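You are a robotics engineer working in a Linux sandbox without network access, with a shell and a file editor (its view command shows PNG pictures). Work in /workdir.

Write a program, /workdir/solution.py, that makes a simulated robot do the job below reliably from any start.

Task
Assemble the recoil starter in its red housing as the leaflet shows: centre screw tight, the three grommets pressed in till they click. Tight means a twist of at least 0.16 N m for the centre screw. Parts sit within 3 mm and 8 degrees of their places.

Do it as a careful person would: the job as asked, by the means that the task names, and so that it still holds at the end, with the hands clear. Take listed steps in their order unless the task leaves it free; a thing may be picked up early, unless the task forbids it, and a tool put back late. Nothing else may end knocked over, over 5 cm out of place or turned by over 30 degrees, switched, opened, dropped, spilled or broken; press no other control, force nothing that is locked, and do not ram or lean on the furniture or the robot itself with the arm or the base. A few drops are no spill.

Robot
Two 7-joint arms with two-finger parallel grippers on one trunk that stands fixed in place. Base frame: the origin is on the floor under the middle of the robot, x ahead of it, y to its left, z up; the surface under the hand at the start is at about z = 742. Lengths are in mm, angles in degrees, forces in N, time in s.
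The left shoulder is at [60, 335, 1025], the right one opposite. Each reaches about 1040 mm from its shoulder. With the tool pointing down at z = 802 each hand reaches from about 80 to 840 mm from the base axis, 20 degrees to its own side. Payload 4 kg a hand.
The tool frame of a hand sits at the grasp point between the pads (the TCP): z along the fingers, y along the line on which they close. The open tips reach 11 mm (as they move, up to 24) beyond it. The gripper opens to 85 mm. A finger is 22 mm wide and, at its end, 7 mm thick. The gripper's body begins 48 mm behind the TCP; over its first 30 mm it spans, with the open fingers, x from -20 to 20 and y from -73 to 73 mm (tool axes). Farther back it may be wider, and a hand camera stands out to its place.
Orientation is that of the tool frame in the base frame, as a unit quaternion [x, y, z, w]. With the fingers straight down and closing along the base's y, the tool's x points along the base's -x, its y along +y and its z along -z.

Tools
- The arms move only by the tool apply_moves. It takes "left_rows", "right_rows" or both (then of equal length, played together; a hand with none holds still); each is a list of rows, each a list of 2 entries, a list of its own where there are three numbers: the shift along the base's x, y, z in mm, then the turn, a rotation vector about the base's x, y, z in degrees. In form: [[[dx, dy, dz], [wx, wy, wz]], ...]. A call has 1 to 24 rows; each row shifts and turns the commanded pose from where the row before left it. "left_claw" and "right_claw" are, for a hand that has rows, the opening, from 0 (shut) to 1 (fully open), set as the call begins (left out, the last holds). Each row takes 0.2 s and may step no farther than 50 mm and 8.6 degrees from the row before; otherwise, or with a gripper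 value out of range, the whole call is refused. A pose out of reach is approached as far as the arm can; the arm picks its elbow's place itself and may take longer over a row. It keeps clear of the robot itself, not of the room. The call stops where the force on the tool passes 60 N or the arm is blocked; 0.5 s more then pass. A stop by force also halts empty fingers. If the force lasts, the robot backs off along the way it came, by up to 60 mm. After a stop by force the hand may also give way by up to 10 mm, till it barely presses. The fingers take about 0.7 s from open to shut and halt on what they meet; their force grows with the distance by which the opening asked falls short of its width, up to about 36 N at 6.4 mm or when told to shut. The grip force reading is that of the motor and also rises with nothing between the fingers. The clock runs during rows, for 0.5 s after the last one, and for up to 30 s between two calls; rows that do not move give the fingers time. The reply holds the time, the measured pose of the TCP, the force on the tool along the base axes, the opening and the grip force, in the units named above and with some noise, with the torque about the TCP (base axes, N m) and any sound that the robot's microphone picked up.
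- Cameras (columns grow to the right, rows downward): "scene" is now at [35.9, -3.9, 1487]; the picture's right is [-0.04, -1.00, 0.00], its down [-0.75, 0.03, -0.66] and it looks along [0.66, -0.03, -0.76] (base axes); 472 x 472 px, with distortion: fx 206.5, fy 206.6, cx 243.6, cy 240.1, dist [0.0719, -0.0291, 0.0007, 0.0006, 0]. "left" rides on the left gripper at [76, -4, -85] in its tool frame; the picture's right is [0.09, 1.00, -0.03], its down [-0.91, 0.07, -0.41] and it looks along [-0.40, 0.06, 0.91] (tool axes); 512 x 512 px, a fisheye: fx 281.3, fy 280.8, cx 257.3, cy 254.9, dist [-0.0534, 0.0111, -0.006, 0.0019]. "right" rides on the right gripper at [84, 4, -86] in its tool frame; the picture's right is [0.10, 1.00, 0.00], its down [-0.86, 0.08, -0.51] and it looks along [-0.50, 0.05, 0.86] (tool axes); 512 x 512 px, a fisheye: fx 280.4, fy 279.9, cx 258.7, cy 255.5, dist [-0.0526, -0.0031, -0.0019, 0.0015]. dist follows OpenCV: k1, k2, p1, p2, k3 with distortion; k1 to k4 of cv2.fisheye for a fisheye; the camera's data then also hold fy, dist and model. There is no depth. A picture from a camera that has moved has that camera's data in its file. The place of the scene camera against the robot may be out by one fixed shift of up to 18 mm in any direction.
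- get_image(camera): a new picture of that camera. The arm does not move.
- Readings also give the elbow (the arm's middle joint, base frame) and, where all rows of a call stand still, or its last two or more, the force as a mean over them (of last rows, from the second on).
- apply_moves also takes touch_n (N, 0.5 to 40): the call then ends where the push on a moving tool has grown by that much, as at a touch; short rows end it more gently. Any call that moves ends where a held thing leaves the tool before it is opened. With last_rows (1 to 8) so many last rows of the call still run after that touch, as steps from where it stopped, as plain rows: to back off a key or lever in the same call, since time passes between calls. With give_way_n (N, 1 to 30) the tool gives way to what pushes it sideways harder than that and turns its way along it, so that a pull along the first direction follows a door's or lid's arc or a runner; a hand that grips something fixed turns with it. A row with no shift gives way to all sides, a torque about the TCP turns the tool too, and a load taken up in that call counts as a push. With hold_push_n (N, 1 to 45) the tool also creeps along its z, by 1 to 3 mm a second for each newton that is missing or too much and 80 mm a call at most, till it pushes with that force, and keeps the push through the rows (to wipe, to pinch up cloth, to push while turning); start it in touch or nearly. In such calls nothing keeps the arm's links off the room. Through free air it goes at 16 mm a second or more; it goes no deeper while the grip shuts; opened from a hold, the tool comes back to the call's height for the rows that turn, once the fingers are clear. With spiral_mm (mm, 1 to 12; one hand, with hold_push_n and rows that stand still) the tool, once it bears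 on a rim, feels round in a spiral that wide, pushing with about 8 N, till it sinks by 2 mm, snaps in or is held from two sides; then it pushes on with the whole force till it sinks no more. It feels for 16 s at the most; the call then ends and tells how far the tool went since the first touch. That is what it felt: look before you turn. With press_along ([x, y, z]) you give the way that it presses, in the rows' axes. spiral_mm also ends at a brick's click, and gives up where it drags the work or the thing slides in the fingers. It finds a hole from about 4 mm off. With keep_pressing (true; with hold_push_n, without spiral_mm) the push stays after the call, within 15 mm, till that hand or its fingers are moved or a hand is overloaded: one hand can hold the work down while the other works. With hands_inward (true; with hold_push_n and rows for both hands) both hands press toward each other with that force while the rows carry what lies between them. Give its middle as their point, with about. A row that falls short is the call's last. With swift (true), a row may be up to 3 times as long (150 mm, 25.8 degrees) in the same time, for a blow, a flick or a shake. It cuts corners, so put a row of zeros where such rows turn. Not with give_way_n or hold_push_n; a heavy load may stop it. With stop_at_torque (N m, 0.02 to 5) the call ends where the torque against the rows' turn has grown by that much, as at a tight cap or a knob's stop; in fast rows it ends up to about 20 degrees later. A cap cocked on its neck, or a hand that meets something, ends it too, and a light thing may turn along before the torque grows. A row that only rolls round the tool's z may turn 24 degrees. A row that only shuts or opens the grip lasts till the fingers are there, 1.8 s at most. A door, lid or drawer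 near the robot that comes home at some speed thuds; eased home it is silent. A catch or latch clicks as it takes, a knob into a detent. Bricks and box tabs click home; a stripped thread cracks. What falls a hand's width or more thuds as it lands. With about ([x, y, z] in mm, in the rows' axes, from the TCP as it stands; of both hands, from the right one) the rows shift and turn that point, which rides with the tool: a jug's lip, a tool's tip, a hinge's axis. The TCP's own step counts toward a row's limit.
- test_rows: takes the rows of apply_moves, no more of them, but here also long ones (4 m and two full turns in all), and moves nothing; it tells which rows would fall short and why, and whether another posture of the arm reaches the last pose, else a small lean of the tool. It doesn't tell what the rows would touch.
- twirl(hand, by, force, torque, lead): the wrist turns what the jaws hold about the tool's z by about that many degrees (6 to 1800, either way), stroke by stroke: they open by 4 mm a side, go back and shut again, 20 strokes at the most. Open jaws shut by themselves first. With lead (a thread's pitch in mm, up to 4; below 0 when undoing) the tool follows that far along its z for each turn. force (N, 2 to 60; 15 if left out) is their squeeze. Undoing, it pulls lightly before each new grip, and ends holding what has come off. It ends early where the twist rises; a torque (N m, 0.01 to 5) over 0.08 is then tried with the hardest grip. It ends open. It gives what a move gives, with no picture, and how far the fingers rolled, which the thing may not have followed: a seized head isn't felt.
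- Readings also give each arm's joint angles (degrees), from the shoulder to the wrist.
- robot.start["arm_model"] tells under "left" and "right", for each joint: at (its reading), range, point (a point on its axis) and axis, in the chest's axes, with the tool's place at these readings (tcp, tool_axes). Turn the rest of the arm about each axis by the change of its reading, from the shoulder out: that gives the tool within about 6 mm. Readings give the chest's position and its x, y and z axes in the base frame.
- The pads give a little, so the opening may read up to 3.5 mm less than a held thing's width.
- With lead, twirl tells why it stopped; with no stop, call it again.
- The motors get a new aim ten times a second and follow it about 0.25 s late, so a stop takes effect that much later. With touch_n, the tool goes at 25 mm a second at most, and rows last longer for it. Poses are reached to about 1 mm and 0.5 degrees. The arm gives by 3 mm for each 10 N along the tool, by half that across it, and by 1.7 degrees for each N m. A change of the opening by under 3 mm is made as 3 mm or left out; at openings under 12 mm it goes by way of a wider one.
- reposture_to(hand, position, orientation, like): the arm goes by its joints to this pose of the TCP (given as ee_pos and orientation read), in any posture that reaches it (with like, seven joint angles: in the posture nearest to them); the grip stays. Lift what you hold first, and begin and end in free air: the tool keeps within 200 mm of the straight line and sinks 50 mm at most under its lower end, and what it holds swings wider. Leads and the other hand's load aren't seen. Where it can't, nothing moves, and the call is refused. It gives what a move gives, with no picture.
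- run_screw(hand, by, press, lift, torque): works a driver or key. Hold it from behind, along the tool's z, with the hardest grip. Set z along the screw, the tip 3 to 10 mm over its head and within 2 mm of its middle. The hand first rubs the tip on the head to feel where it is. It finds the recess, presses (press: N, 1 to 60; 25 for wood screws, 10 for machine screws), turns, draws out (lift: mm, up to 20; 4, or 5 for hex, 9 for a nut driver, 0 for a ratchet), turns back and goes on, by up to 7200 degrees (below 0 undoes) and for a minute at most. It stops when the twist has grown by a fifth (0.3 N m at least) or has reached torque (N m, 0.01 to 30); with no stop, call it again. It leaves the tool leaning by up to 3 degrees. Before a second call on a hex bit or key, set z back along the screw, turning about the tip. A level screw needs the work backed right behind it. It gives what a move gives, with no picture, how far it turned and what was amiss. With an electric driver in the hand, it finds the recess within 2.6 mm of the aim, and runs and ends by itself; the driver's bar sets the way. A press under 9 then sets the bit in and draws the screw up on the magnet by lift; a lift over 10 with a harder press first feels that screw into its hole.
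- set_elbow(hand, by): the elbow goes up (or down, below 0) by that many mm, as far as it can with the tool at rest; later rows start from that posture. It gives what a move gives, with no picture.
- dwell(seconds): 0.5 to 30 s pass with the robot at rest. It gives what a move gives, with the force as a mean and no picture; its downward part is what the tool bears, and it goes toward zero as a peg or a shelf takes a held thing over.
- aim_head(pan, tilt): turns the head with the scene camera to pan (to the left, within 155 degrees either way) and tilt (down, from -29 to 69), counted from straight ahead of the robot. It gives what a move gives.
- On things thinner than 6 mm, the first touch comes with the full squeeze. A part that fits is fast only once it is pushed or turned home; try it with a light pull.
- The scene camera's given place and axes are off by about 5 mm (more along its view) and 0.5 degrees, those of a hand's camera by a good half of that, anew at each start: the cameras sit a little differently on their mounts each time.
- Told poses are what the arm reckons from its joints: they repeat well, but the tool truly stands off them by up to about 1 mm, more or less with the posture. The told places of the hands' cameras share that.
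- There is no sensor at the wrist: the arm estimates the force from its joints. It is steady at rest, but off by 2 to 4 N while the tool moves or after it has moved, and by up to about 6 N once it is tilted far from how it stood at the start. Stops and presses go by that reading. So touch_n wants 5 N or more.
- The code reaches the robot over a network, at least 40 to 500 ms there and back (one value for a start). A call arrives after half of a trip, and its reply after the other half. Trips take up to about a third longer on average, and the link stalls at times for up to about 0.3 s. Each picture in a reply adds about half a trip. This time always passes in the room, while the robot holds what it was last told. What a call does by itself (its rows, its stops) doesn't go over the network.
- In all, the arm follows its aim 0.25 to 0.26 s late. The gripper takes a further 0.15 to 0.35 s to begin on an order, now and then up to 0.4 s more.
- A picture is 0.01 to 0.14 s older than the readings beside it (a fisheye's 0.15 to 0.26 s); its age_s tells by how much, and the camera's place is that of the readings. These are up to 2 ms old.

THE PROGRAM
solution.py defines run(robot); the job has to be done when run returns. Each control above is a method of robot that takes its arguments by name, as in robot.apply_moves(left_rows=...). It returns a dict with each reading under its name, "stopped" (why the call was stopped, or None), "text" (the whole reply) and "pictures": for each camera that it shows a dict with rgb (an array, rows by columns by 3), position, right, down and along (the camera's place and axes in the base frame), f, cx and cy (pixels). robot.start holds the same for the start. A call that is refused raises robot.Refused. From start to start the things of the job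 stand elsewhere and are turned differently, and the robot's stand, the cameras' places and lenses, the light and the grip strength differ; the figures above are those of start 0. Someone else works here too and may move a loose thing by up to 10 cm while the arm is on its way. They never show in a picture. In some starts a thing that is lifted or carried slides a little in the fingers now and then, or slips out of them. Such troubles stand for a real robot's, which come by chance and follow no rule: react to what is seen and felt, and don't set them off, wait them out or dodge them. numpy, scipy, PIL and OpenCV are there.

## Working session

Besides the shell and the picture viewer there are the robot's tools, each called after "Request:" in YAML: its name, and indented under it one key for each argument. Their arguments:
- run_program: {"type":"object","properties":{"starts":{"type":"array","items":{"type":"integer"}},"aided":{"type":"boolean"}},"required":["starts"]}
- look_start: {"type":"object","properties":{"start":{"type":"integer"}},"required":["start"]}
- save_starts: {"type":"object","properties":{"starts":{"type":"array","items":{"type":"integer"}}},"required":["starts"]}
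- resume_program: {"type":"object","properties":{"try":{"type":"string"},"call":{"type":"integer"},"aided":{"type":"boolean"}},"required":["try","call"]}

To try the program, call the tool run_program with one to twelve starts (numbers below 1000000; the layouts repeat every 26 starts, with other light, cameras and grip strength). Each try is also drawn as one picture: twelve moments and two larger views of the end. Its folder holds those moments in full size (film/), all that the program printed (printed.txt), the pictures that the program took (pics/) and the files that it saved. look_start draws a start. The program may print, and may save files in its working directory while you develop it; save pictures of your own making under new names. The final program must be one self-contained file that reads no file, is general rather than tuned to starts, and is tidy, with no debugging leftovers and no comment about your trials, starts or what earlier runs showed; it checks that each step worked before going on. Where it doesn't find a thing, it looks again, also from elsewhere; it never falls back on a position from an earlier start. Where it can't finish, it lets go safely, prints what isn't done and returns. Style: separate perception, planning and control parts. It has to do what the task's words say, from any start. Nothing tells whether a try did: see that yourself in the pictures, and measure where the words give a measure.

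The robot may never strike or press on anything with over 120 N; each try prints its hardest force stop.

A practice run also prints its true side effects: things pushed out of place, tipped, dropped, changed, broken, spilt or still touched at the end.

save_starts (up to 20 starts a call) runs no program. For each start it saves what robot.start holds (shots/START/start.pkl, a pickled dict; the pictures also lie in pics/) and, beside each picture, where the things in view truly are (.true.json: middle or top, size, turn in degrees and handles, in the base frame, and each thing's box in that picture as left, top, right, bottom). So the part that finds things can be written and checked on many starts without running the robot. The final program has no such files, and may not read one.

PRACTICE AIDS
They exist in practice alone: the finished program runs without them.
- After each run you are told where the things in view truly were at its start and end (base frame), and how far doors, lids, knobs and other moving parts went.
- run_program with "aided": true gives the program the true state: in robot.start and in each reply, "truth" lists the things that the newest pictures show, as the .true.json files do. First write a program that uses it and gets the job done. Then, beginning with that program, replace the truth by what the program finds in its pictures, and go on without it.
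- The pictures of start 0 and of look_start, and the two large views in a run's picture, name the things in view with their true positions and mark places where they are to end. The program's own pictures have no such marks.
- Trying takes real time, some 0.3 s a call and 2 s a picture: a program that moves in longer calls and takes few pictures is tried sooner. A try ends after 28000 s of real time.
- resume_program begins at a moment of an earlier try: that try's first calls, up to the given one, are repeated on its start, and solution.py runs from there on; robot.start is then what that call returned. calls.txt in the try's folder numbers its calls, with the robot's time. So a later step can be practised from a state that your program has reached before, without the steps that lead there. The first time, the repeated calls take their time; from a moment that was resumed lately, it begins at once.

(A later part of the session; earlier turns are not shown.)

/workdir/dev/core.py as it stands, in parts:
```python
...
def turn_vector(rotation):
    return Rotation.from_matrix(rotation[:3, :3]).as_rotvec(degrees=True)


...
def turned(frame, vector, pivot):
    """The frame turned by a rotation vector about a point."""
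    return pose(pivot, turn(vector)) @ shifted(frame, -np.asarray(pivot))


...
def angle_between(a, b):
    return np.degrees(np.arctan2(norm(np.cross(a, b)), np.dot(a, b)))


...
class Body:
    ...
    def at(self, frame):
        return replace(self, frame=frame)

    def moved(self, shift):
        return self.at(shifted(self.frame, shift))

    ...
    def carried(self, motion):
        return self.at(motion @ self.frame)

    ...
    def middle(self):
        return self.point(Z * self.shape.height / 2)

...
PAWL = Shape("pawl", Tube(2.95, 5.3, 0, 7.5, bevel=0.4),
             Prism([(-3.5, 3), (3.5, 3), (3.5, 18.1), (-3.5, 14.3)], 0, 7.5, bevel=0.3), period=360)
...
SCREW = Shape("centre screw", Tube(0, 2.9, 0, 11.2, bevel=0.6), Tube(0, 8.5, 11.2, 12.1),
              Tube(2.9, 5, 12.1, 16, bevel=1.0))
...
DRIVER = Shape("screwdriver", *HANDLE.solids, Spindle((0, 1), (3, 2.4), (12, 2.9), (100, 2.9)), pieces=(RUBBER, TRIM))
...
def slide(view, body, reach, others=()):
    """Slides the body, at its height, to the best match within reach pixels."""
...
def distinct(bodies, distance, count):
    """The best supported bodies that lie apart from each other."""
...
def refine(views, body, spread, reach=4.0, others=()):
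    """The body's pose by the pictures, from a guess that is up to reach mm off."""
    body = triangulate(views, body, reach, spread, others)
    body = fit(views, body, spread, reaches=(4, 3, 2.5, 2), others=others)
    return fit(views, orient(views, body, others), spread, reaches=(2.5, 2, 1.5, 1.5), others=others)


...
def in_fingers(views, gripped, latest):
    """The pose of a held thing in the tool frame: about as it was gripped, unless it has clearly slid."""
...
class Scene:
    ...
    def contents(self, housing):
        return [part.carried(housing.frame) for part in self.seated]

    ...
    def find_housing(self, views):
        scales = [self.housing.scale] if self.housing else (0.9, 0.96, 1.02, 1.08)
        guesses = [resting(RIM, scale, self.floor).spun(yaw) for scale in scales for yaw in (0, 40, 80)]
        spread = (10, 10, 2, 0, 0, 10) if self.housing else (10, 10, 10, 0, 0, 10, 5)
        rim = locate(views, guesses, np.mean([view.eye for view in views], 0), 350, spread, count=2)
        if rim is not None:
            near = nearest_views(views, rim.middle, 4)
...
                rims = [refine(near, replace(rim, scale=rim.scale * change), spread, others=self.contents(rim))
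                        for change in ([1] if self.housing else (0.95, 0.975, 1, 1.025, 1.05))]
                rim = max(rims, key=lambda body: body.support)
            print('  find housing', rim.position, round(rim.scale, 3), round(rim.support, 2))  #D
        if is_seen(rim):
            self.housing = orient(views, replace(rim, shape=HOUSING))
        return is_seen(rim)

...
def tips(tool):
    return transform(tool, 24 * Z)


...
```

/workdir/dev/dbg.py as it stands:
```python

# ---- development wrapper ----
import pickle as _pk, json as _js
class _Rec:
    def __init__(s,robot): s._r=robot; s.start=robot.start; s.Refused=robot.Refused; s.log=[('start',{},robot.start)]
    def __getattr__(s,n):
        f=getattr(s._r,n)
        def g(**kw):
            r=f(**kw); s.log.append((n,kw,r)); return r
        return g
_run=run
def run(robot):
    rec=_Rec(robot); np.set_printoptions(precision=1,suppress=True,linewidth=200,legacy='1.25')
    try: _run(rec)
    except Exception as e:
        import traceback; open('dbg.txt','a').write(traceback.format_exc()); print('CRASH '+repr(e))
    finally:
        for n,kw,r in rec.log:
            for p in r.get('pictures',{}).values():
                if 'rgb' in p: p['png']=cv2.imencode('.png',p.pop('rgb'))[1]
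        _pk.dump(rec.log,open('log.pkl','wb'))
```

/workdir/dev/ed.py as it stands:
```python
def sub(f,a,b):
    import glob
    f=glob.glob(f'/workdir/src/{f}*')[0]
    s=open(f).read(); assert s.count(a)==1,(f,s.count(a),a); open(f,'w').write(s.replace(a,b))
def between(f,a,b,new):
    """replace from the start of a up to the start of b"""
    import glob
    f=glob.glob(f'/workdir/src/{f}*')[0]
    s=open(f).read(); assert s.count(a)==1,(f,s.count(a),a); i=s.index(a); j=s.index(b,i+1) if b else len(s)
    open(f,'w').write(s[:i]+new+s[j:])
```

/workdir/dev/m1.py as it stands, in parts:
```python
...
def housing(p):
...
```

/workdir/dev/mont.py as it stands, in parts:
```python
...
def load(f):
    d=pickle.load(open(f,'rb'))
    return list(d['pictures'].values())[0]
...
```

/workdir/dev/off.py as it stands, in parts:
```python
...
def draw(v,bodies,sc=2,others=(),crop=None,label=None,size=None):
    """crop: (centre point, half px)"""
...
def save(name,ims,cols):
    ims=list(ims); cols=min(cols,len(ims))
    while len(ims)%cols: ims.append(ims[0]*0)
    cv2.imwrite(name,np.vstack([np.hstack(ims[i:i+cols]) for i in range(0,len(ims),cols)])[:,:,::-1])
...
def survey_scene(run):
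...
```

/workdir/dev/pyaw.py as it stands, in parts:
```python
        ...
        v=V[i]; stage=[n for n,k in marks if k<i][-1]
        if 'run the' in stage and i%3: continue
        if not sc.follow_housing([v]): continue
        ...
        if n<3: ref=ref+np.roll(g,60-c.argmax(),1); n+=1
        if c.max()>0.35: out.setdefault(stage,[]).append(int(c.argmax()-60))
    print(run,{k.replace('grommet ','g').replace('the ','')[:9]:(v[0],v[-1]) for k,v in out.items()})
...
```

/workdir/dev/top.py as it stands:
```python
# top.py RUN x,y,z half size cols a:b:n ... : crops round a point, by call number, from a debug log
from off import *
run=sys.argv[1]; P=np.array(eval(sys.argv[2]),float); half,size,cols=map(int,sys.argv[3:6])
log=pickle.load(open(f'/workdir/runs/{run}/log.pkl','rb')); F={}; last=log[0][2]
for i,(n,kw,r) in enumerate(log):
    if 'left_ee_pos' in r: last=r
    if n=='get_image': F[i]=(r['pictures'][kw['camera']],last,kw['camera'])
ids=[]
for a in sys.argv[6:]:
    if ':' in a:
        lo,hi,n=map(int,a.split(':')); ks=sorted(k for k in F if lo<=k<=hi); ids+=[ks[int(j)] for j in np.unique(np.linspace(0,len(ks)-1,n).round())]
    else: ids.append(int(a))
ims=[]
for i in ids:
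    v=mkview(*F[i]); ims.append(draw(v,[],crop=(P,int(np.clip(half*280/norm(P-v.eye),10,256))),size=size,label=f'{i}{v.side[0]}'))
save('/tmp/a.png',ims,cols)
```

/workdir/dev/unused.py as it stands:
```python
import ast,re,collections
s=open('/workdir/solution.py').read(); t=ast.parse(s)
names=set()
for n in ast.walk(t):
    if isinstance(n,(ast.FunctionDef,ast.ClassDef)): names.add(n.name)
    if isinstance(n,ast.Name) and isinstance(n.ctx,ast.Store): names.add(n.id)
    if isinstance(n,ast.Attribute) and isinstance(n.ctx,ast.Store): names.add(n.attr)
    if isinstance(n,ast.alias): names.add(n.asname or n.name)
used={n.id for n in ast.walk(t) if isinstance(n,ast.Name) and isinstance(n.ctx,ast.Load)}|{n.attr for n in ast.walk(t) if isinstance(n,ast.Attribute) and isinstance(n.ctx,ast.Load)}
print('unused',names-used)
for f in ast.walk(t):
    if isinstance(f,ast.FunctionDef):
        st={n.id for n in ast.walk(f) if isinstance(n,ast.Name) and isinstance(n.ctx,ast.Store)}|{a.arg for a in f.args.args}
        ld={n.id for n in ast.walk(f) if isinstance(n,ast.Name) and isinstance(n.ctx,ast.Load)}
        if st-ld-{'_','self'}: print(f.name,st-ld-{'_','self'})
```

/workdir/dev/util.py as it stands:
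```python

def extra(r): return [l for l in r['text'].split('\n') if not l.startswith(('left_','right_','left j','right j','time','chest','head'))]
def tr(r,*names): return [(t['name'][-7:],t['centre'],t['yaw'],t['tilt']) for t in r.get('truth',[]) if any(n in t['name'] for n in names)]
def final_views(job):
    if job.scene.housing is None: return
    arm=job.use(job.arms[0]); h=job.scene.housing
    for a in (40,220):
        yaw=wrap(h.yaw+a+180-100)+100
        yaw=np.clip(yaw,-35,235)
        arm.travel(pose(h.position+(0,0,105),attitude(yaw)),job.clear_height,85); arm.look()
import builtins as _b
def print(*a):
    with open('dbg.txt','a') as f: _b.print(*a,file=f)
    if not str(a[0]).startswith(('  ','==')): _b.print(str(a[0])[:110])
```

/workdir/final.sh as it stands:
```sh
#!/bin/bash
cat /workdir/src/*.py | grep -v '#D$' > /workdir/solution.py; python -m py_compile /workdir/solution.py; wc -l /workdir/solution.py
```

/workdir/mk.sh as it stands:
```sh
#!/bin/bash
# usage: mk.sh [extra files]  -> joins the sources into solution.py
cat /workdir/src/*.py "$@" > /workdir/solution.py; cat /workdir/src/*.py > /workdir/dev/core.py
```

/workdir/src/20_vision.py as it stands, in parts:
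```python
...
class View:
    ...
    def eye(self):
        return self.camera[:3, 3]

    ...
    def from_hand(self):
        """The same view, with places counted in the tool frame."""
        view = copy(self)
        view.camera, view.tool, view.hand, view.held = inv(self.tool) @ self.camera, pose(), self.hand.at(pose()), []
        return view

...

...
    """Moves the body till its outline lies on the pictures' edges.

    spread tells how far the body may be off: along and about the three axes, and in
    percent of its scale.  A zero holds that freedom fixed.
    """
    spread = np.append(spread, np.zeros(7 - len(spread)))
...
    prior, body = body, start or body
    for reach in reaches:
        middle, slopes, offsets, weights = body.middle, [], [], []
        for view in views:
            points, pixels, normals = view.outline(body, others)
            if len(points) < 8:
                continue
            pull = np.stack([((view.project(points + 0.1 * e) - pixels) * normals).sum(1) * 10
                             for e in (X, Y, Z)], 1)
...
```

View /tmp/a.png

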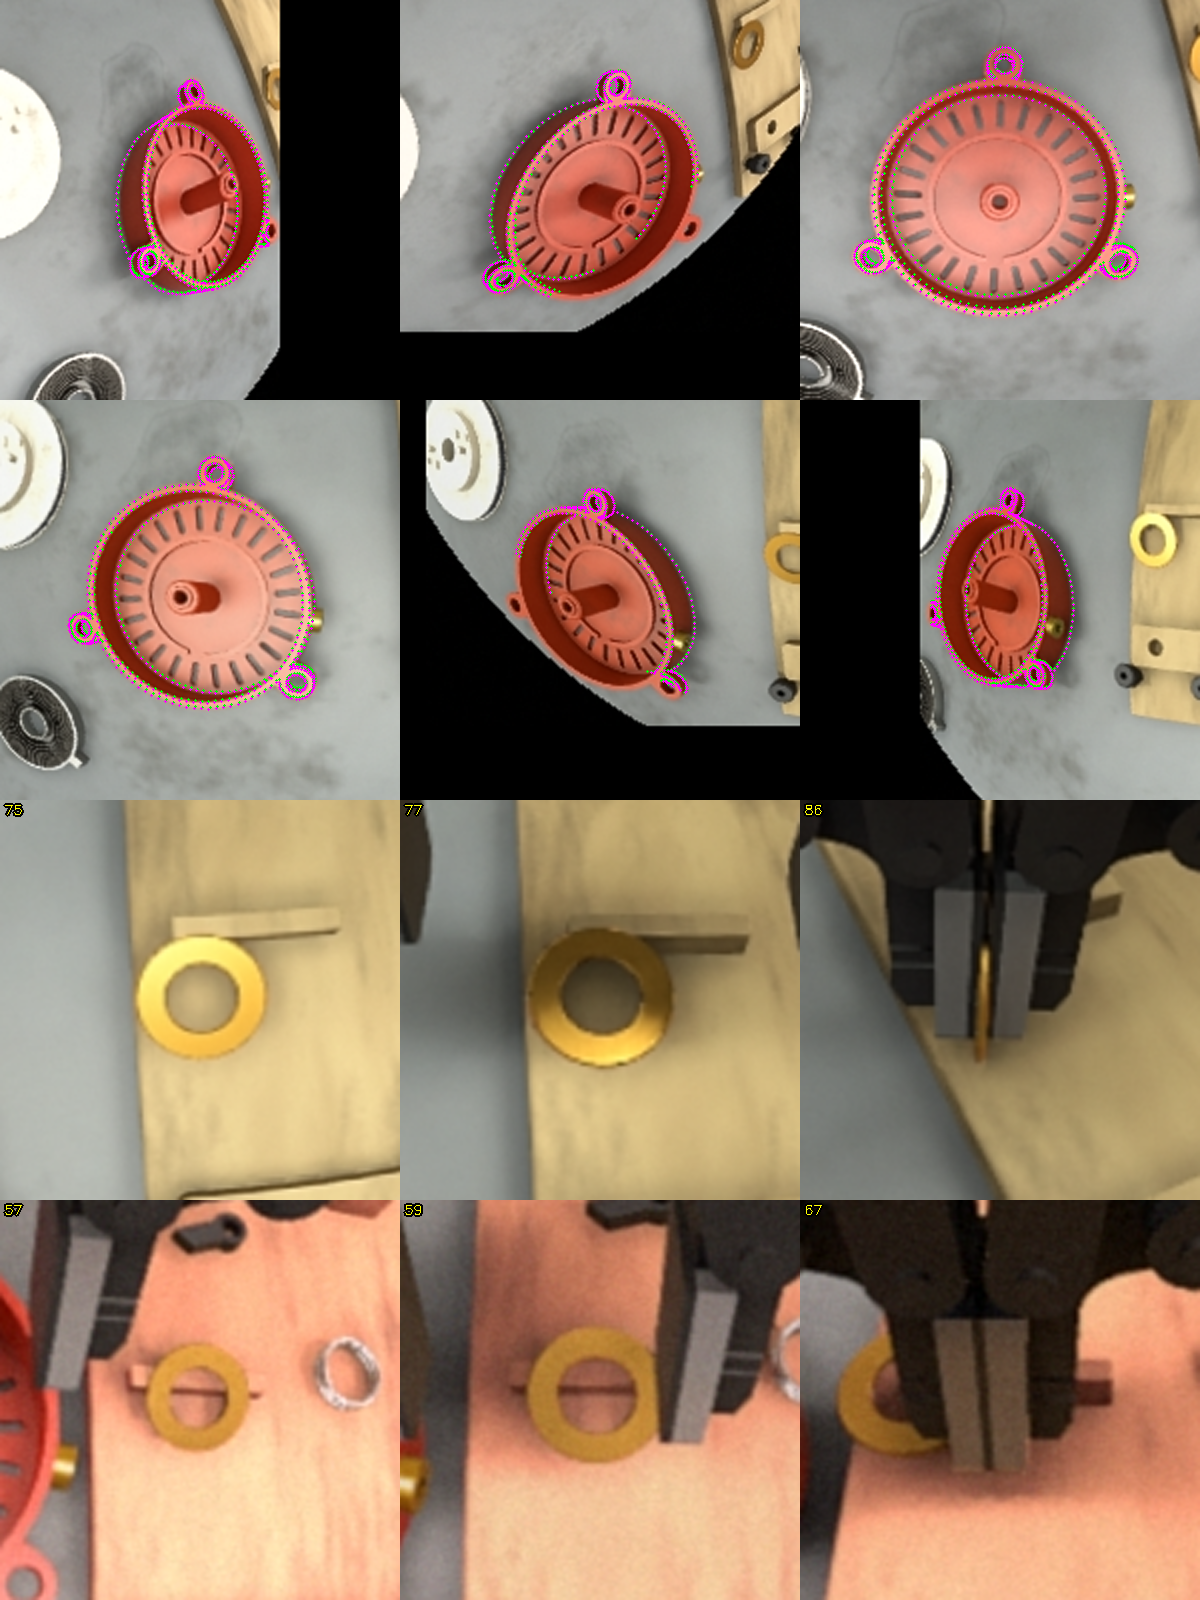

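```bash
cd /workdir; cat > /tmp/e5.py <<'EOF'
from ed import *
sub('25','''            rims = [refine(near, replace(rim, scale=rim.scale * change), spread, others=self.contents(rim))
                    for change in ([1] if self.housing else (0.95, 0.975, 1, 1.025, 1.05))]
            rim = max(rims, key=lambda body: body.support)
''','''            for _ in range(1 if self.housing else 3):
                rims = [refine(near, replace(rim, scale=rim.scale * change), spread, others=self.contents(rim))
                        for change in ([1] if self.housing else (0.95, 0.975, 1, 1.025, 1.05))]
                rim = max(rims, key=lambda body: body.support)
''')
sub('20','def fit(views, body, spread, axes=np.eye(3), reaches','def fit(views, body, spread, reaches')
sub('20','''    basis = np.eye(7)
    basis[:3, :3] = basis[3:6, 3:6] = axes
    basis = (basis * spread)[:, spread > 0]
''','''    basis = np.diag(spread)[:, spread > 0]
''')
EOF
./py /tmp/e5.py; ./mk.sh dev/util.py dev/dbg.py; cat > /tmp/t6.py <<'EOF'
from off import *
np.set_printoptions(precision=1); rng=np.random.default_rng(0); ims=[]
for run in ('050_start18','050_start19'):
    sc,V,log,marks=survey_scene(run); out=[]
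    for (n,a),(_,b) in zip(marks,marks[1:]):
        if 'centre' not in n: continue
        ks=[i for i in V if a<i<=b]
        v=V[ks[2]]; p=min(sc.loose,key=lambda q:norm(q.middle-tips(v.tool)))
        g=p.carried(inv(v.tool)); g=g.moved(-Y*g.middle[1]); g=in_fingers([v],g,g); vs=[V[ks[3]],V[ks[4]]]
        t=in_fingers(vs,g,g); e=[]
        for dx in (-3,-1.5,1.5,3):
            w=t.moved(X*dx)
            r=in_fingers(vs,w,w); print(dx,r.position-t.position)
        ims+=[draw(u.from_hand(),[t],crop=(t.middle,40),size=300) for u in (v,*vs)]
save('/tmp/a.png',ims,3)
EOF
./py /tmp/t6.py
```

```text
  in hand 0.45 0.53 [-0.5 -0.   0. ] [-0.1 -5.3 -0.9]
  in hand 0.38 0.47 [-2.1 -0.  -0. ] [  0.  -11.3   0.2]
  in hand 0.26 0.45 [ 0.7  0.1 -0. ] [  0.1 -12.6   0.6]
-3 [-3.6 -0.1 -0.1]
  in hand 0.38 0.45 [-0.3  0.2 -0. ] [ 0.1 -8.6  1.1]
-1.5 [-2.1 -0.2 -0.1]
  in hand 0.33 0.45 [-2.9  0.  -0. ] [  0.1 -12.2   0.8]
1.5 [ 0.9 -0.1 -0. ]
  in hand 0.2 0.46 [-5.2  0.  -0.1] [ -0.  -11.7   0.2]
3 [-3.5 -0.  -0.3]
  in hand 0.36 0.43 [-1.1 -0.   0. ] [-0.1 -7.8 -1.1]
  in hand 0.38 0.44 [2.1 0.2 0.1] [-0.  16.1  0.7]
  in hand 0.22 0.46 [ 0.  -0.2  0.1] [  0.  -16.6   0.7]
-3 [-5.2  0.  -0.2]
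  in hand 0.28 0.46 [-1.8 -0.1  0.1] [  0.  -13.9   1.7]
-1.5 [-5.1  0.  -0.2]
  in hand 0.4 0.43 [-3.1 -0.   0. ] [ -0.  -14.6   1.8]
1.5 [ 0.1  0.  -0. ]
  in hand 0.2 0.43 [-6.1  0.  -0. ] [  0.1 -14.8   2.4]
3 [-4.9 -0.1 -0.2]
```

View /tmp/a.png

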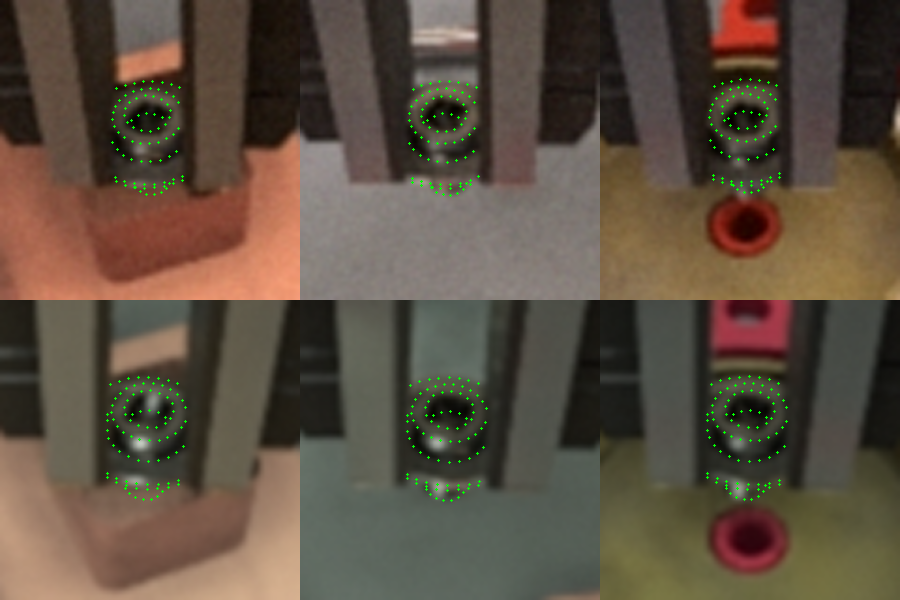

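```bash
cd /workdir; cat > /tmp/e6.py <<'EOF'
from ed import *
between('25','def in_fingers(views, gripped, latest):','class Scene','''def in_fingers(views, gripped, latest):
    """The pose of a held thing in the tool frame: about as it was gripped, unless it has clearly slid.

    A tilt of the screw needs more proof, since its stem is hardly seen.
    """
    def merit(body):
        return body.support - (0.008 if body.shape is SCREW else 0.002) * angle_between(body.axis, kept.axis)

    views = [view.from_hand() for view in views]
    if latest.shape is DRIVER:
        return fit(views[-1:], latest, (1, 1.5, 0.5, 1, 2, 1))
    kept = fit(views, gripped, (1, 0.5, 0.3, 0.5, 2, 3))
    turns = product([0], range(-14, 15, 7), range(-18, 19, 3) if latest.shape.period else [0])
    starts = [slide(views[-1], latest.at(turned(latest.frame, np.array(angles), 24 * Z)), 10) for angles in turns]
    slid = max(fit(views, kept, (3, 0.5, 0.3, 0.5, 1, 1), start=slide(views[-1], kept, 10)),
               *(fit(views, kept, (3, 0.5, 0.5, 1, 10, 10), start=start) for start in distinct(starts, 0.7, 4)),
               key=merit)
    print('  in hand', round(kept.support, 2), round(merit(slid), 2), slid.middle - kept.middle, turn_vector(slid.frame @ inv(kept.frame)))  #D
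    return slid if 1 - merit(slid) < 0.88 * (1 - kept.support) else kept


''')
EOF
./py /tmp/e6.py; ./mk.sh dev/util.py dev/dbg.py; cat > /tmp/t6.py <<'EOF'
from off import *
import core; core.print=lambda *a:None
np.set_printoptions(precision=1); rng=np.random.default_rng(0)
for run in sys.argv[1:]:
    sc,V,log,marks=survey_scene(run); out=[]
    for (n,a),(_,b) in zip(marks,marks[1:]):
        if not n.startswith('fit'): continue
        ks=[i for i in V if a<i<=b]
        if len(ks)!=7 and len(ks)<25: continue
        v=V[ks[2]]; p=min(sc.loose,key=lambda q:norm(q.middle-tips(v.tool)))
        g=p.carried(inv(v.tool)); g=g.moved(-Y*g.middle[1]*(p.shape is not PAWL)); g=in_fingers([v],g,g); vs=[V[ks[3]],V[ks[4]]]
        t=in_fingers(vs,g,g); e=[]
        for k in range(4):
            w=t.at(turned(t.frame,np.array([0,rng.uniform(-8,8)*(k>2),0]),24*Z)).moved(X*rng.choice([-1,1])*rng.uniform(1.5,4))
            r=in_fingers(vs,w,w); e.append(round(float(norm(r.position-t.position)),1))
        out.append(f'{p.shape.name[-4:]} {norm(t.position-g.position):.1f} {e}')
    print(run,round(sc.housing.scale,3),'; '.join(out))
EOF
./py /tmp/t6.py 050_start18 050_start17 & ./py /tmp/t6.py 050_start19 043_start56; wait
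```

```text
050_start19 0.958 ette 0.4 [0.2, 0.0, 0.2, 0.3]; shim 0.4 [0.2, 0.4, 0.4, 0.3]; lley 0.3 [0.0, 0.0, 0.0, 0.0]; pawl 0.5 [0.2, 0.2, 0.1, 2.3]; pawl 0.3 [0.1, 0.2, 0.1, 2.1]; ring 0.4 [0.4, 0.3, 0.1, 0.4]; late 0.4 [0.3, 0.2, 0.5, 0.3]; crew 0.1 [0.2, 0.1, 0.1, 0.4]; mmet 0.3 [0.1, 0.5, 0.0, 0.4]; mmet 0.5 [0.1, 0.4, 0.2, 0.9]; mmet 0.3 [0.3, 0.3, 0.2, 0.4]
043_start56 1.031 ette 0.4 [0.1, 0.2, 0.2, 0.2]; shim 0.8 [0.6, 0.5, 0.5, 0.2]; ring 0.5 [0.2, 0.1, 0.3, 0.2]; late 0.3 [3.0, 0.5, 0.6, 0.8]; crew 0.6 [0.7, 0.8, 0.3, 1.0]; mmet 0.7 [0.9, 0.9, 0.2, 0.8]; mmet 0.4 [0.1, 0.2, 0.3, 0.3]; mmet 0.6 [0.1, 0.1, 0.1, 0.3]
050_start18 0.968 ette 0.4 [0.0, 0.2, 0.1, 0.0]; lley 0.4 [0.0, 0.1, 0.1, 0.1]; pawl 0.5 [0.0, 0.1, 0.1, 1.1]; pawl 0.9 [0.0, 0.3, 0.3, 2.1]; ring 0.5 [0.7, 0.6, 0.7, 0.8]; late 0.4 [0.5, 0.3, 0.3, 0.4]; crew 0.2 [0.9, 0.2, 0.2, 2.7]; mmet 0.6 [0.1, 0.1, 0.2, 0.2]; mmet 0.2 [0.4, 0.2, 0.3, 0.6]; mmet 0.2 [0.2, 0.1, 0.5, 0.4]
050_start17 0.944 ette 0.4 [0.1, 0.1, 0.1, 0.0]; shim 1.5 [0.1, 0.4, 0.1, 0.8]; lley 0.2 [0.1, 0.1, 0.1, 0.1]; pawl 0.5 [0.1, 0.1, 0.0, 2.9]; pawl 0.1 [0.1, 0.1, 0.1, 0.5]; ring 0.6 [0.6, 0.6, 0.7, 0.2]; late 0.3 [0.5, 0.7, 0.4, 2.5]; crew 0.4 [0.1, 0.0, 0.3, 0.1]; mmet 0.2 [0.1, 0.2, 0.1, 0.2]; mmet 0.3 [0.2, 0.1, 0.3, 1.0]; mmet 0.5 [0.6, 0.4, 0.3, 0.5]
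```

```bash
cd /workdir; sed "s/if 'run the' in stage and i%3: continue/if i>470: break/; s/out.setdefault(stage,\[\]).append(int(c.argmax()-60))/print(i,int(c.argmax()-60),end='; ')/; s/^    for (n,a),(_,b) in zip(marks,.*/    for n in []:/" dev/pyaw.py > /tmp/pyaw2.py; ./py /tmp/pyaw2.py 050_start18;  sed -n '/== run the/,/== tigh/p' runs/050_start18/dbg.txt | tail -22 | cut -c1-60 | tr '\n' ';'; ./py dev/top.py 050_start18 583,18,785 55 300 5 259:480:15
```

```text
260 0; 050_start18 {}
  stroke 4.9 10.5 9;  housing [ 0.3 -0.  -0. ] -0.0 0.82;  stroke 4.2 9.9 8;  housing [0.5 0.4 0. ] 0.2 0.8;  stroke 3.7 9.9 7;  housing [ 0.5  0.5 -0. ] -0.1 0.82;  stroke 3.1 9.9 8;  housing [ 0.9 -0.4  0. ] -0.2 0.8;  stroke 2.7 10.5 8;  housing [ 1.   0.3 -0.1] -0.0 0.81;  stroke 2.4 10.5 7;  housing [ 0.4 -1.6  0. ] 0.0 0.82;  stroke 1.3 9.9 8;  housing [0.5 1.2 0.1] 0.2 0.83;  housing [ 0.5 -0.1  0. ] -0.2 0.82;  housing [-0.3 -0.3 -0. ] 0.0 0.77;  housing [0.3 0.1 0. ] 0.1 0.83;  housing [-0.2 -0.1  0. ] -0.1 0.8;  housing [ 0.9 -1.9 -0.1] -5.9 0.82;  housing [-0.7 -0.5  0. ] 0.9 0.79;  turned back -0.9442044584396427 4.8;== tighten the screw 509;
```

View /tmp/a.png

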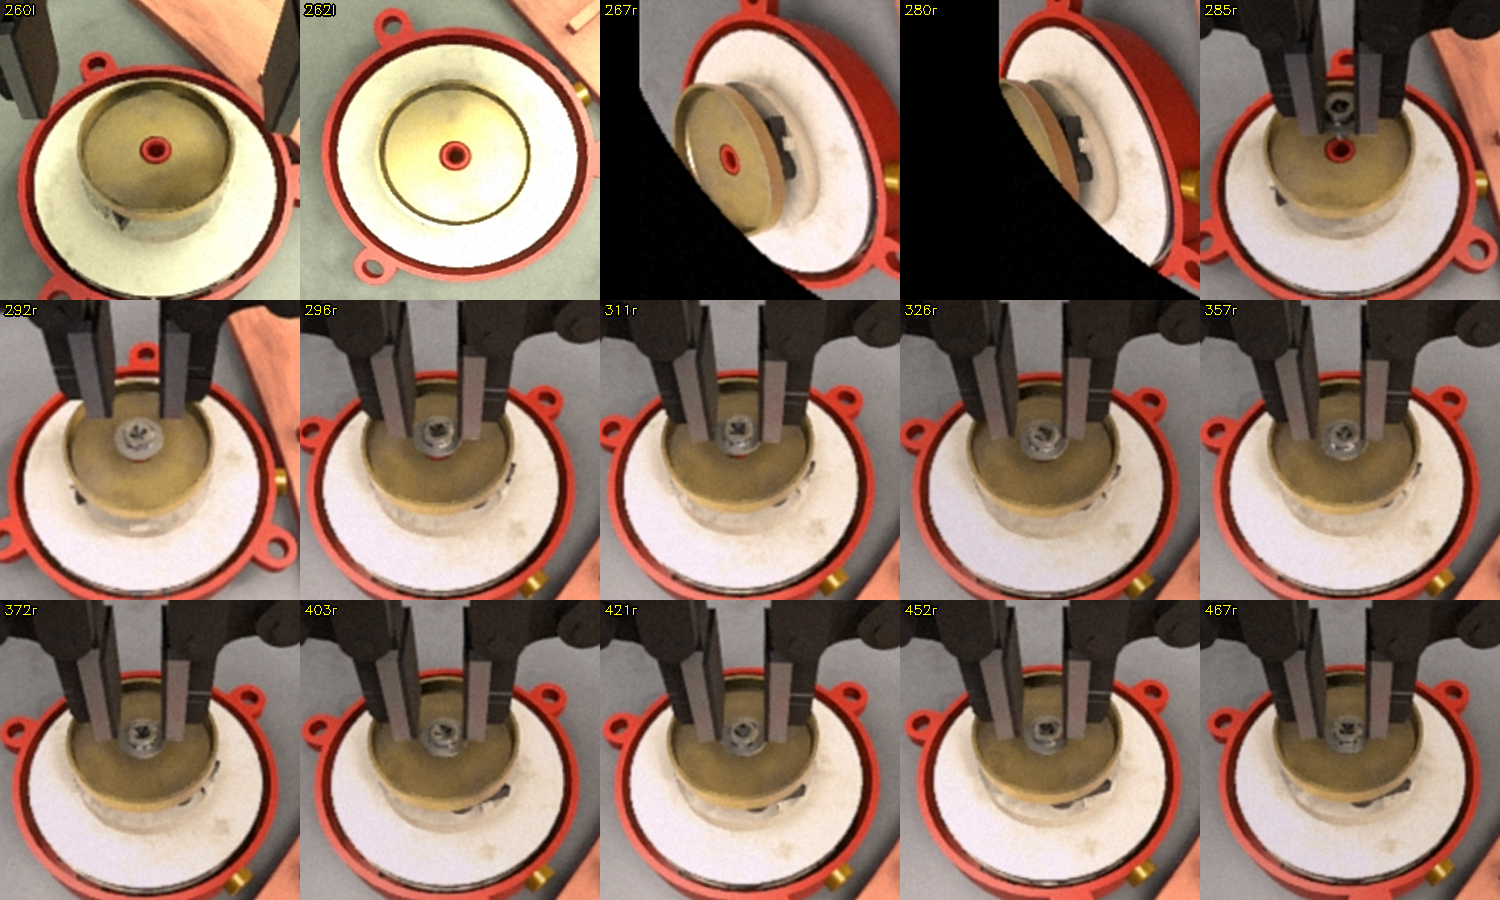

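```bash
cd /workdir; ls start0/pics; python - <<'EOF'
import json,glob
T=json.load(open(glob.glob('/workdir/shots/13/pics/*scene.true.json')[0]))
print(type(T), list(T)[:6] if isinstance(T,dict) else '')
L=T['things'] if isinstance(T,dict) else T
for t in L:
    if any(k in t['name'] for k in('pulley','pawl','housing')): print(t)
print({k for t in L for k in t})
EOF
python -c "
import cv2
im=cv2.imread('/workdir/runs/050_start18/film.png'); print(im.shape); cv2.imwrite('/tmp/a.png',im[im.shape[0]*3//5:])"
```

```text
000_left.json
000_left.png
000_right.json
000_right.png
000_scene.json
000_scene.png
<class 'dict'> ['time_s', 'things']
{'name': 'red starter housing', 'centre': [595.0, 26.0, 762.0], 'size': [116.0, 117.0, 43.0], 'yaw': -60.0, 'tilt': 0, 'foot_top_z': [741.0, 784.0], 'box': [252, 257, 279, 281]}
{'name': 'white rope pulley', 'centre': [607.0, 136.0, 753.0], 'size': [90.0, 90.0, 24.0], 'yaw': -75.0, 'tilt': 0, 'foot_top_z': [741.0, 765.0], 'box': [228, 257, 248, 274]}
{'name': 'black pawl', 'centre': [670.0, -115.0, 754.0], 'size': [10.0, 22.0, 7.0], 'yaw': -13.0, 'tilt': 0, 'foot_top_z': [750.0, 757.0]}
{'name': 'black pawl', 'centre': [628.0, -118.0, 754.0], 'size': [10.0, 22.0, 7.0], 'yaw': 6.0, 'tilt': 0, 'foot_top_z': [750.0, 757.0]}
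{'handles', 'size', 'centre', 'box', 'name', 'foot_top_z', 'tilt', 'yaw'}
(1000, 1280, 3)
```

View /tmp/a.png

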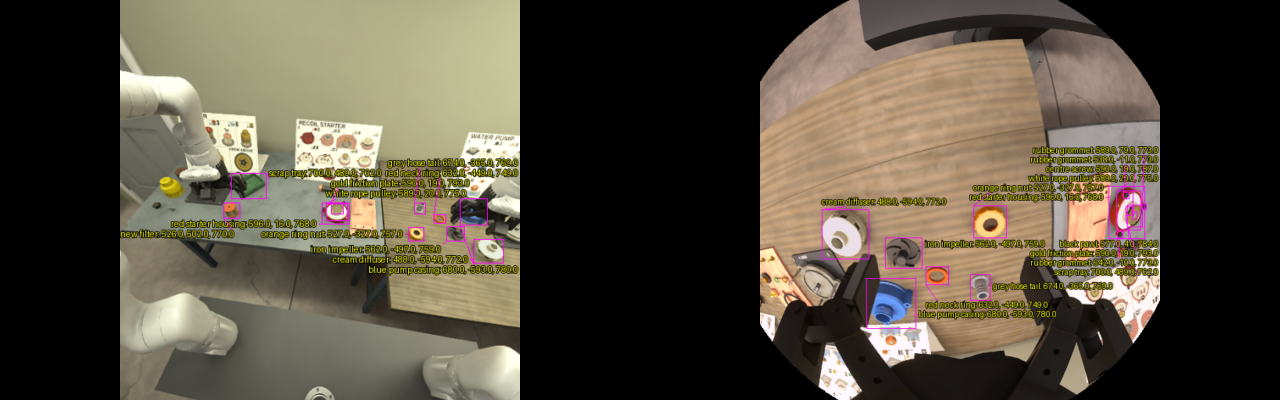

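```bash
cd /workdir; ./final.sh; python dev/unused.py; awk 'length>120' solution.py; grep -n "^def fit" -A6 solution.py | head -8; ./mk.sh dev/util.py dev/dbg.py
```

```text
2410 /workdir/solution.py
unused {'_'}
girth {'height'}
outline {'eye'}
sees {'others'}
tools {'pinch'}
594:def fit(views, body, spread, reaches=(4, 3, 2, 1.5, 1.5), others=(), start=None):
595-    """Moves the body till its outline lies on the pictures' edges.
596-
597-    spread tells how far the body may be off: along and about the three axes, and in
598-    percent of its scale.  A zero holds that freedom fixed.
599-    """
600-    spread = np.append(spread, np.zeros(7 - len(spread)))
```

Request:
run_program:
  starts: [21,22,23,24,25,46]

```text
start 21: the program ran to its end; ended at 2627 s after 1076 calls; force stops 0; side effects: none; picture: runs/053_start21/film.png
truly, at the start (base frame, mm): red starter housing middle [586.0, 82.0, 752.0], turned -59.0 degrees; spring cassette middle [488.0, 231.0, 735.0], turned -49.0 degrees; starter shim middle [619.0, -28.0, 744.0], turned -88.0 degrees; white rope pulley middle [613.0, 293.0, 742.0], turned -83.0 degrees; black pawl middle [698.0, -23.0, 743.0], turned -3.0 degrees; black pawl middle [666.0, -22.0, 743.0], turned 19.0 degrees; friction spring middle [680.0, -74.0, 743.0], turned -73.0 degrees; gold friction plate middle [591.0, 402.0, 734.0], turned -87.0 degrees; centre screw middle [697.0, -103.0, 747.0], turned -68.0 degrees; rubber grommet middle [542.0, -18.0, 747.0], turned -80.0 degrees; rubber grommet middle [543.0, -51.0, 747.0], turned -103.0 degrees; rubber grommet middle [572.0, -103.0, 748.0], turned -84.0 degrees; orange ring nut middle [600.0, -279.0, 741.0], turned -35.0 degrees; grey hose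 tail middle [729.0, -314.0, 753.0], turned -105.0 degrees; cross screwdriver middle [757.0, 170.0, 745.0], turned -73.0 degrees; iron impeller middle [603.0, -429.0, 743.0], turned -74.0 degrees
truly, at the end (base frame, mm): red starter housing middle [588.0, 91.0, 752.0], turned -72.0 degrees; white rope pulley middle [581.0, 89.0, 758.0], turned -72.0 degrees; black pawl middle [569.0, 104.0, 767.0], turned 109.0 degrees; black pawl middle [592.0, 73.0, 767.0], turned -71.0 degrees; gold friction plate middle [581.0, 89.0, 776.0], turned -139.0 degrees; centre screw middle [581.0, 89.0, 770.0], turned -156.0 degrees; rubber grommet middle [537.0, 128.0, 757.0], turned -60.0 degrees; rubber grommet middle [637.0, 107.0, 757.0], turned -86.0 degrees; rubber grommet middle [569.0, 32.0, 757.0], turned -55.0 degrees; new filter middle [449.0, 573.0, 757.0], turned -35.0 degrees; iron impeller middle [603.0, -429.0, 743.0], turned -74.0 degrees; orange ring nut middle [600.0, -279.0, 741.0], turned -35.0 degrees; cream diffuser middle [587.0, -575.0, 756.0], turned -113.0 degrees; red neck ring middle [690.0, -396.0, 733.0]; scrap tray middle [667.0, 508.0, 744.0], turned -123.0 degrees; grey hose tail middle [729.0, -314.0, 753.0], turned -105.0 degrees
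Trying to fit the shim: the fingers missed the shim.
Trying to fit the shim: the fingers missed the shim.
Trying to fit the shim: the shim slipped out of the fingers.
Trying to fit the shim: the shim slipped out of the fingers.
Trying to fit the shim: the shim slipped out of the fingers.
Trying to fit the shim: the fingers missed the shim.
The starter is assembled.

start 22: the program ran to its end; ended at 1527 s after 755 calls; force stops 0; side effects: none; picture: runs/053_start22/film.png
truly, at the start (base frame, mm): red starter housing middle [566.0, 11.0, 757.0], turned -122.0 degrees; spring cassette middle [500.0, 171.0, 741.0], turned -53.0 degrees; starter shim middle [582.0, -114.0, 750.0], turned -93.0 degrees; white rope pulley middle [637.0, 233.0, 748.0], turned -112.0 degrees; black pawl middle [687.0, -116.0, 749.0], turned 26.0 degrees; black pawl middle [641.0, -119.0, 749.0], turned 20.0 degrees; friction spring middle [605.0, -165.0, 749.0], turned -73.0 degrees; gold friction plate middle [505.0, 261.0, 740.0], turned -85.0 degrees; centre screw middle [683.0, -164.0, 756.0], turned -80.0 degrees; rubber grommet middle [511.0, -102.0, 753.0], turned -88.0 degrees; rubber grommet middle [506.0, -141.0, 753.0], turned -107.0 degrees; rubber grommet middle [526.0, -161.0, 754.0], turned -91.0 degrees; new filter middle [505.0, 479.0, 762.0], turned -146.0 degrees; scrap tray middle [665.0, 400.0, 751.0], turned -49.0 degrees; orange ring nut middle [519.0, -356.0, 745.0], turned -111.0 degrees; cross screwdriver middle [738.0, 125.0, 750.0], turned -86.0 degrees
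truly, at the end (base frame, mm): red starter housing middle [571.0, 12.0, 757.0], turned -134.0 degrees; white rope pulley middle [565.0, 17.0, 764.0], turned -131.0 degrees; black pawl middle [573.0, 36.0, 773.0], turned 47.0 degrees; black pawl middle [557.0, -1.0, 773.0], turned -128.0 degrees; gold friction plate middle [565.0, 17.0, 782.0], turned -81.0 degrees; centre screw middle [565.0, 17.0, 776.0], turned -122.0 degrees; rubber grommet middle [508.0, 0.0, 762.0], turned -91.0 degrees; rubber grommet middle [608.0, -25.0, 762.0], turned -120.0 degrees; rubber grommet middle [580.0, 75.0, 762.0], turned -75.0 degrees; new filter middle [505.0, 479.0, 762.0], turned -146.0 degrees; orange ring nut middle [519.0, -356.0, 745.0], turned -111.0 degrees; iron impeller middle [482.0, -489.0, 748.0], turned -107.0 degrees; red neck ring middle [634.0, -426.0, 738.0]; cream diffuser middle [514.0, -620.0, 759.0], turned -136.0 degrees; scrap tray middle [665.0, 400.0, 751.0], turned -49.0 degrees; blue pump casing middle [625.0, -576.0, 768.0], turned -53.0 degrees
Trying to fit the pawl: the fingers missed the pawl.
The starter is assembled.

start 23: the program ran to its end; ended at 1297 s after 414 calls; force stops 0; side effects: none; picture: runs/053_start23/film.png
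truly, at the start (base frame, mm): red starter housing middle [657.0, 59.0, 755.0], turned -102.0 degrees; spring cassette middle [510.0, 73.0, 739.0], turned -57.0 degrees; starter shim middle [613.0, -78.0, 749.0], turned -93.0 degrees; white rope pulley middle [631.0, 229.0, 746.0], turned -87.0 degrees; black pawl middle [688.0, -109.0, 747.0], turned 5.0 degrees; black pawl middle [655.0, -78.0, 747.0], turned -10.0 degrees; friction spring middle [619.0, -136.0, 747.0], turned -118.0 degrees; gold friction plate middle [604.0, 341.0, 738.0], turned -143.0 degrees; centre screw middle [685.0, -136.0, 751.0], turned -109.0 degrees; rubber grommet middle [529.0, -87.0, 751.0], turned -79.0 degrees; rubber grommet middle [526.0, -120.0, 751.0], turned -103.0 degrees; rubber grommet middle [529.0, -149.0, 751.0], turned -109.0 degrees; orange ring nut middle [600.0, -314.0, 745.0], turned -71.0 degrees; grey hose tail middle [672.0, -366.0, 757.0], turned -130.0 degrees; iron impeller middle [580.0, -433.0, 747.0], turned -73.0 degrees; scrap tray middle [648.0, 443.0, 748.0], turned -121.0 degrees
truly, at the end (base frame, mm): red starter housing middle [656.0, 59.0, 755.0], turned -102.0 degrees; spring cassette middle [647.0, 61.0, 743.0], turned -103.0 degrees; starter shim middle [620.0, -73.0, 757.0], turned 2.0 degrees; white rope pulley middle [631.0, 229.0, 746.0], turned -87.0 degrees; black pawl middle [688.0, -109.0, 747.0], turned 5.0 degrees; black pawl middle [655.0, -78.0, 747.0], turned -10.0 degrees; friction spring middle [619.0, -136.0, 747.0], turned -118.0 degrees; gold friction plate middle [604.0, 341.0, 738.0], turned -143.0 degrees; centre screw middle [685.0, -136.0, 751.0], turned -109.0 degrees; rubber grommet middle [529.0, -87.0,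 751.0], turned -79.0 degrees; rubber grommet middle [526.0, -120.0, 751.0], turned -103.0 degrees; rubber grommet middle [529.0, -149.0, 751.0], turned -109.0 degrees; iron impeller middle [580.0, -433.0, 747.0], turned -73.0 degrees; orange ring nut middle [600.0, -314.0, 745.0], turned -71.0 degrees; cream diffuser middle [551.0, -548.0, 760.0], turned -76.0 degrees; new filter middle [559.0, 575.0, 762.0], turned -78.0 degrees
Trying to fit the spring cassette: the spring cassette slipped out of the fingers.
Trying to fit the shim: the fingers missed the shim.
Trying to fit the shim: the shim was not found.
Trying to fit the shim: the shim was not found.
Trying to fit the shim: the shim was not found.
Not done: fit the shim, fit the rope pulley, fit the pawl, fit the pawl, fit the friction spring, fit the fric

start 24: the program ran to its end; ended at 1570 s after 865 calls; force stops 0; side effects: none; picture: runs/053_start24/film.png
truly, at the start (base frame, mm): red starter housing middle [675.0, 9.0, 770.0], turned -78.0 degrees; spring cassette middle [516.0, 90.0, 754.0], turned -45.0 degrees; starter shim middle [604.0, -144.0, 765.0], turned -92.0 degrees; white rope pulley middle [651.0, 197.0, 761.0], turned -95.0 degrees; black pawl middle [694.0, -126.0, 762.0], turned -12.0 degrees; black pawl middle [653.0, -135.0, 762.0], turned -7.0 degrees; friction spring middle [634.0, -172.0, 762.0], turned -104.0 degrees; gold friction plate middle [503.0, 230.0, 753.0], turned -125.0 degrees; centre screw middle [659.0, -187.0, 766.0], turned -105.0 degrees; rubber grommet middle [542.0, -120.0, 767.0], turned -95.0 degrees; rubber grommet middle [523.0, -145.0, 766.0], turned -103.0 degrees; rubber grommet middle [517.0, -199.0, 766.0], turned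 -78.0 degrees; new filter middle [537.0, 457.0, 777.0], turned -50.0 degrees; cross screwdriver middle [770.0, 65.0, 763.0], turned -85.0 degrees; scrap tray middle [718.0, 380.0, 763.0], turned -123.0 degrees; orange ring nut middle [520.0, -412.0, 760.0], turned -138.0 degrees
truly, at the end (base frame, mm): red starter housing middle [663.0, 10.0, 770.0], turned -91.0 degrees; white rope pulley middle [656.0, 10.0, 777.0], turned -86.0 degrees; black pawl middle [642.0, 28.0, 786.0], turned 81.0 degrees; black pawl middle [662.0, -9.0, 786.0], turned -91.0 degrees; gold friction plate middle [656.0, 10.0, 794.0], turned -156.0 degrees; centre screw middle [656.0, 10.0, 788.0], turned -136.0 degrees; rubber grommet middle [627.0, 61.0, 775.0], turned -84.0 degrees; rubber grommet middle [626.0, -40.0, 775.0], turned -83.0 degrees; rubber grommet middle [714.0, 9.0, 775.0], turned -94.0 degrees; orange ring nut middle [520.0, -412.0, 760.0], turned -138.0 degrees; new filter middle [537.0, 457.0, 777.0], turned -50.0 degrees; red neck ring middle [556.0, -482.0, 752.0]; iron impeller middle [488.0, -543.0, 762.0], turned -74.0 degrees; grey hose tail middle [615.0, -443.0, 771.0], turned -125.0 degrees; cream diffuser middle [506.0, -648.0, 774.0], turned -97.0 degrees; scrap tray middle [718.0, 380.0, 763.0], turned -123.0 degrees
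Trying to tighten the screw: the housing has moved.
The starter is assembled.

start 25: the program ran to its end; ended at 1636 s after 824 calls; force stops 0; side effects: none; picture: runs/053_start25/film.png
truly, at the start (base frame, mm): red starter housing middle [624.0, -37.0, 756.0], turned -86.0 degrees; spring cassette middle [488.0, 13.0, 740.0], turned -59.0 degrees; starter shim middle [591.0, -152.0, 753.0], turned -94.0 degrees; white rope pulley middle [666.0, 66.0, 747.0], turned -58.0 degrees; black pawl middle [656.0, -154.0, 748.0], turned -6.0 degrees; black pawl middle [623.0, -165.0, 748.0], turned -14.0 degrees; friction spring middle [574.0, -190.0, 748.0], turned -74.0 degrees; gold friction plate middle [676.0, 222.0, 739.0], turned -124.0 degrees; centre screw middle [638.0, -216.0, 752.0], turned -90.0 degrees; rubber grommet middle [523.0, -140.0, 753.0], turned -94.0 degrees; rubber grommet middle [506.0, -180.0, 753.0], turned -92.0 degrees; rubber grommet middle [518.0, -210.0, 753.0], turned -94.0 degrees; orange ring nut middle [555.0, -381.0, 746.0], turned -41.0 degrees; grey hose tail middle [609.0, -445.0, 757.0], turned -43.0 degrees; red neck ring middle [561.0, -494.0, 738.0]; iron impeller middle [473.0, -543.0, 748.0], turned -122.0 degrees
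truly, at the end (base frame, mm): red starter housing middle [636.0, -33.0, 756.0], turned -104.0 degrees; white rope pulley middle [629.0, -32.0, 763.0], turned -101.0 degrees; black pawl middle [631.0, -50.0, 772.0], turned -97.0 degrees; gold friction plate middle [629.0, -32.0, 780.0], turned 160.0 degrees; centre screw middle [629.0, -32.0, 774.0], turned 91.0 degrees; rubber grommet middle [589.0, -73.0, 761.0], turned -88.0 degrees; rubber grommet middle [613.0, 23.0, 761.0], turned -114.0 degrees; rubber grommet middle [685.0, -46.0, 761.0], turned -68.0 degrees; orange ring nut middle [555.0, -381.0, 746.0], turned -41.0 degrees; new filter middle [582.0, 399.0, 760.0], turned -149.0 degrees; iron impeller middle [473.0, -543.0, 748.0], turned -122.0 degrees; grey hose tail middle [609.0, -445.0, 757.0], turned -43.0 degrees; red neck ring middle [561.0, -494.0, 738.0]; cream diffuser middle [451.0, -670.0, 760.0], turned -134.0 degrees; blue pump casing middle [656.0, -573.0, 769.0], turned -131.0 degrees; scrap tray middle [724.0, 412.0, 750.0], turned -115.0 degrees
The starter is assembled.

start 46: the program ran to its end; ended at 1645 s after 821 calls; force stops 0; side effects: none; picture: runs/053_start46/film.png
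truly, at the start (base frame, mm): red starter housing middle [535.0, 76.0, 756.0], turned -96.0 degrees; spring cassette middle [437.0, 168.0, 739.0], turned -31.0 degrees; starter shim middle [580.0, -33.0, 748.0], turned -90.0 degrees; white rope pulley middle [580.0, 209.0, 746.0], turned -76.0 degrees; black pawl middle [557.0, -94.0, 747.0], turned -13.0 degrees; black pawl middle [674.0, -42.0, 747.0], turned 8.0 degrees; friction spring middle [646.0, -103.0, 747.0], turned -90.0 degrees; gold friction plate middle [570.0, 361.0, 738.0], turned -56.0 degrees; centre screw middle [686.0, -77.0, 751.0], turned -86.0 degrees; rubber grommet middle [507.0, -30.0, 751.0], turned -93.0 degrees; rubber grommet middle [509.0, -74.0, 751.0], turned -68.0 degrees; rubber grommet middle [530.0, -116.0, 752.0], turned -85.0 degrees; orange ring nut middle [551.0, -299.0, 744.0], turned -48.0 degrees; new filter middle [460.0, 500.0, 760.0], turned -122.0 degrees; scrap tray middle [630.0, 471.0, 748.0], turned -45.0 degrees; red neck ring middle [646.0, -378.0, 736.0]
truly, at the end (base frame, mm): red starter housing middle [538.0, 80.0, 756.0], turned -106.0 degrees; white rope pulley middle [531.0, 82.0, 762.0], turned -144.0 degrees; black pawl middle [519.0, 66.0, 771.0], turned -142.0 degrees; gold friction plate middle [531.0, 82.0, 780.0], turned -173.0 degrees; centre screw middle [531.0, 82.0, 774.0], turned 57.0 degrees; rubber grommet middle [588.0, 65.0, 760.0], turned -81.0 degrees; rubber grommet middle [489.0, 40.0, 760.0], turned -67.0 degrees; rubber grommet middle [517.0, 139.0, 760.0], turned -53.0 degrees; new filter middle [460.0, 500.0, 760.0], turned -122.0 degrees; orange ring nut middle [551.0, -299.0, 744.0], turned -48.0 degrees; cream diffuser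 middle [501.0, -538.0, 758.0], turned -64.0 degrees; iron impeller middle [599.0, -456.0, 746.0], turned -54.0 degrees; scrap tray middle [630.0, 471.0, 748.0], turned -45.0 degrees; red neck ring middle [646.0, -378.0, 736.0]; blue pump casing middle [709.0, -507.0, 767.0], turned -86.0 degrees; grey hose tail middle [761.0, -386.0, 755.0], turned -32.0 degrees
Trying to fit the pawl: the fingers missed the pawl.
Trying to fit the friction plate: the friction plate slipped out of the fingers.
The starter is assembled.
```

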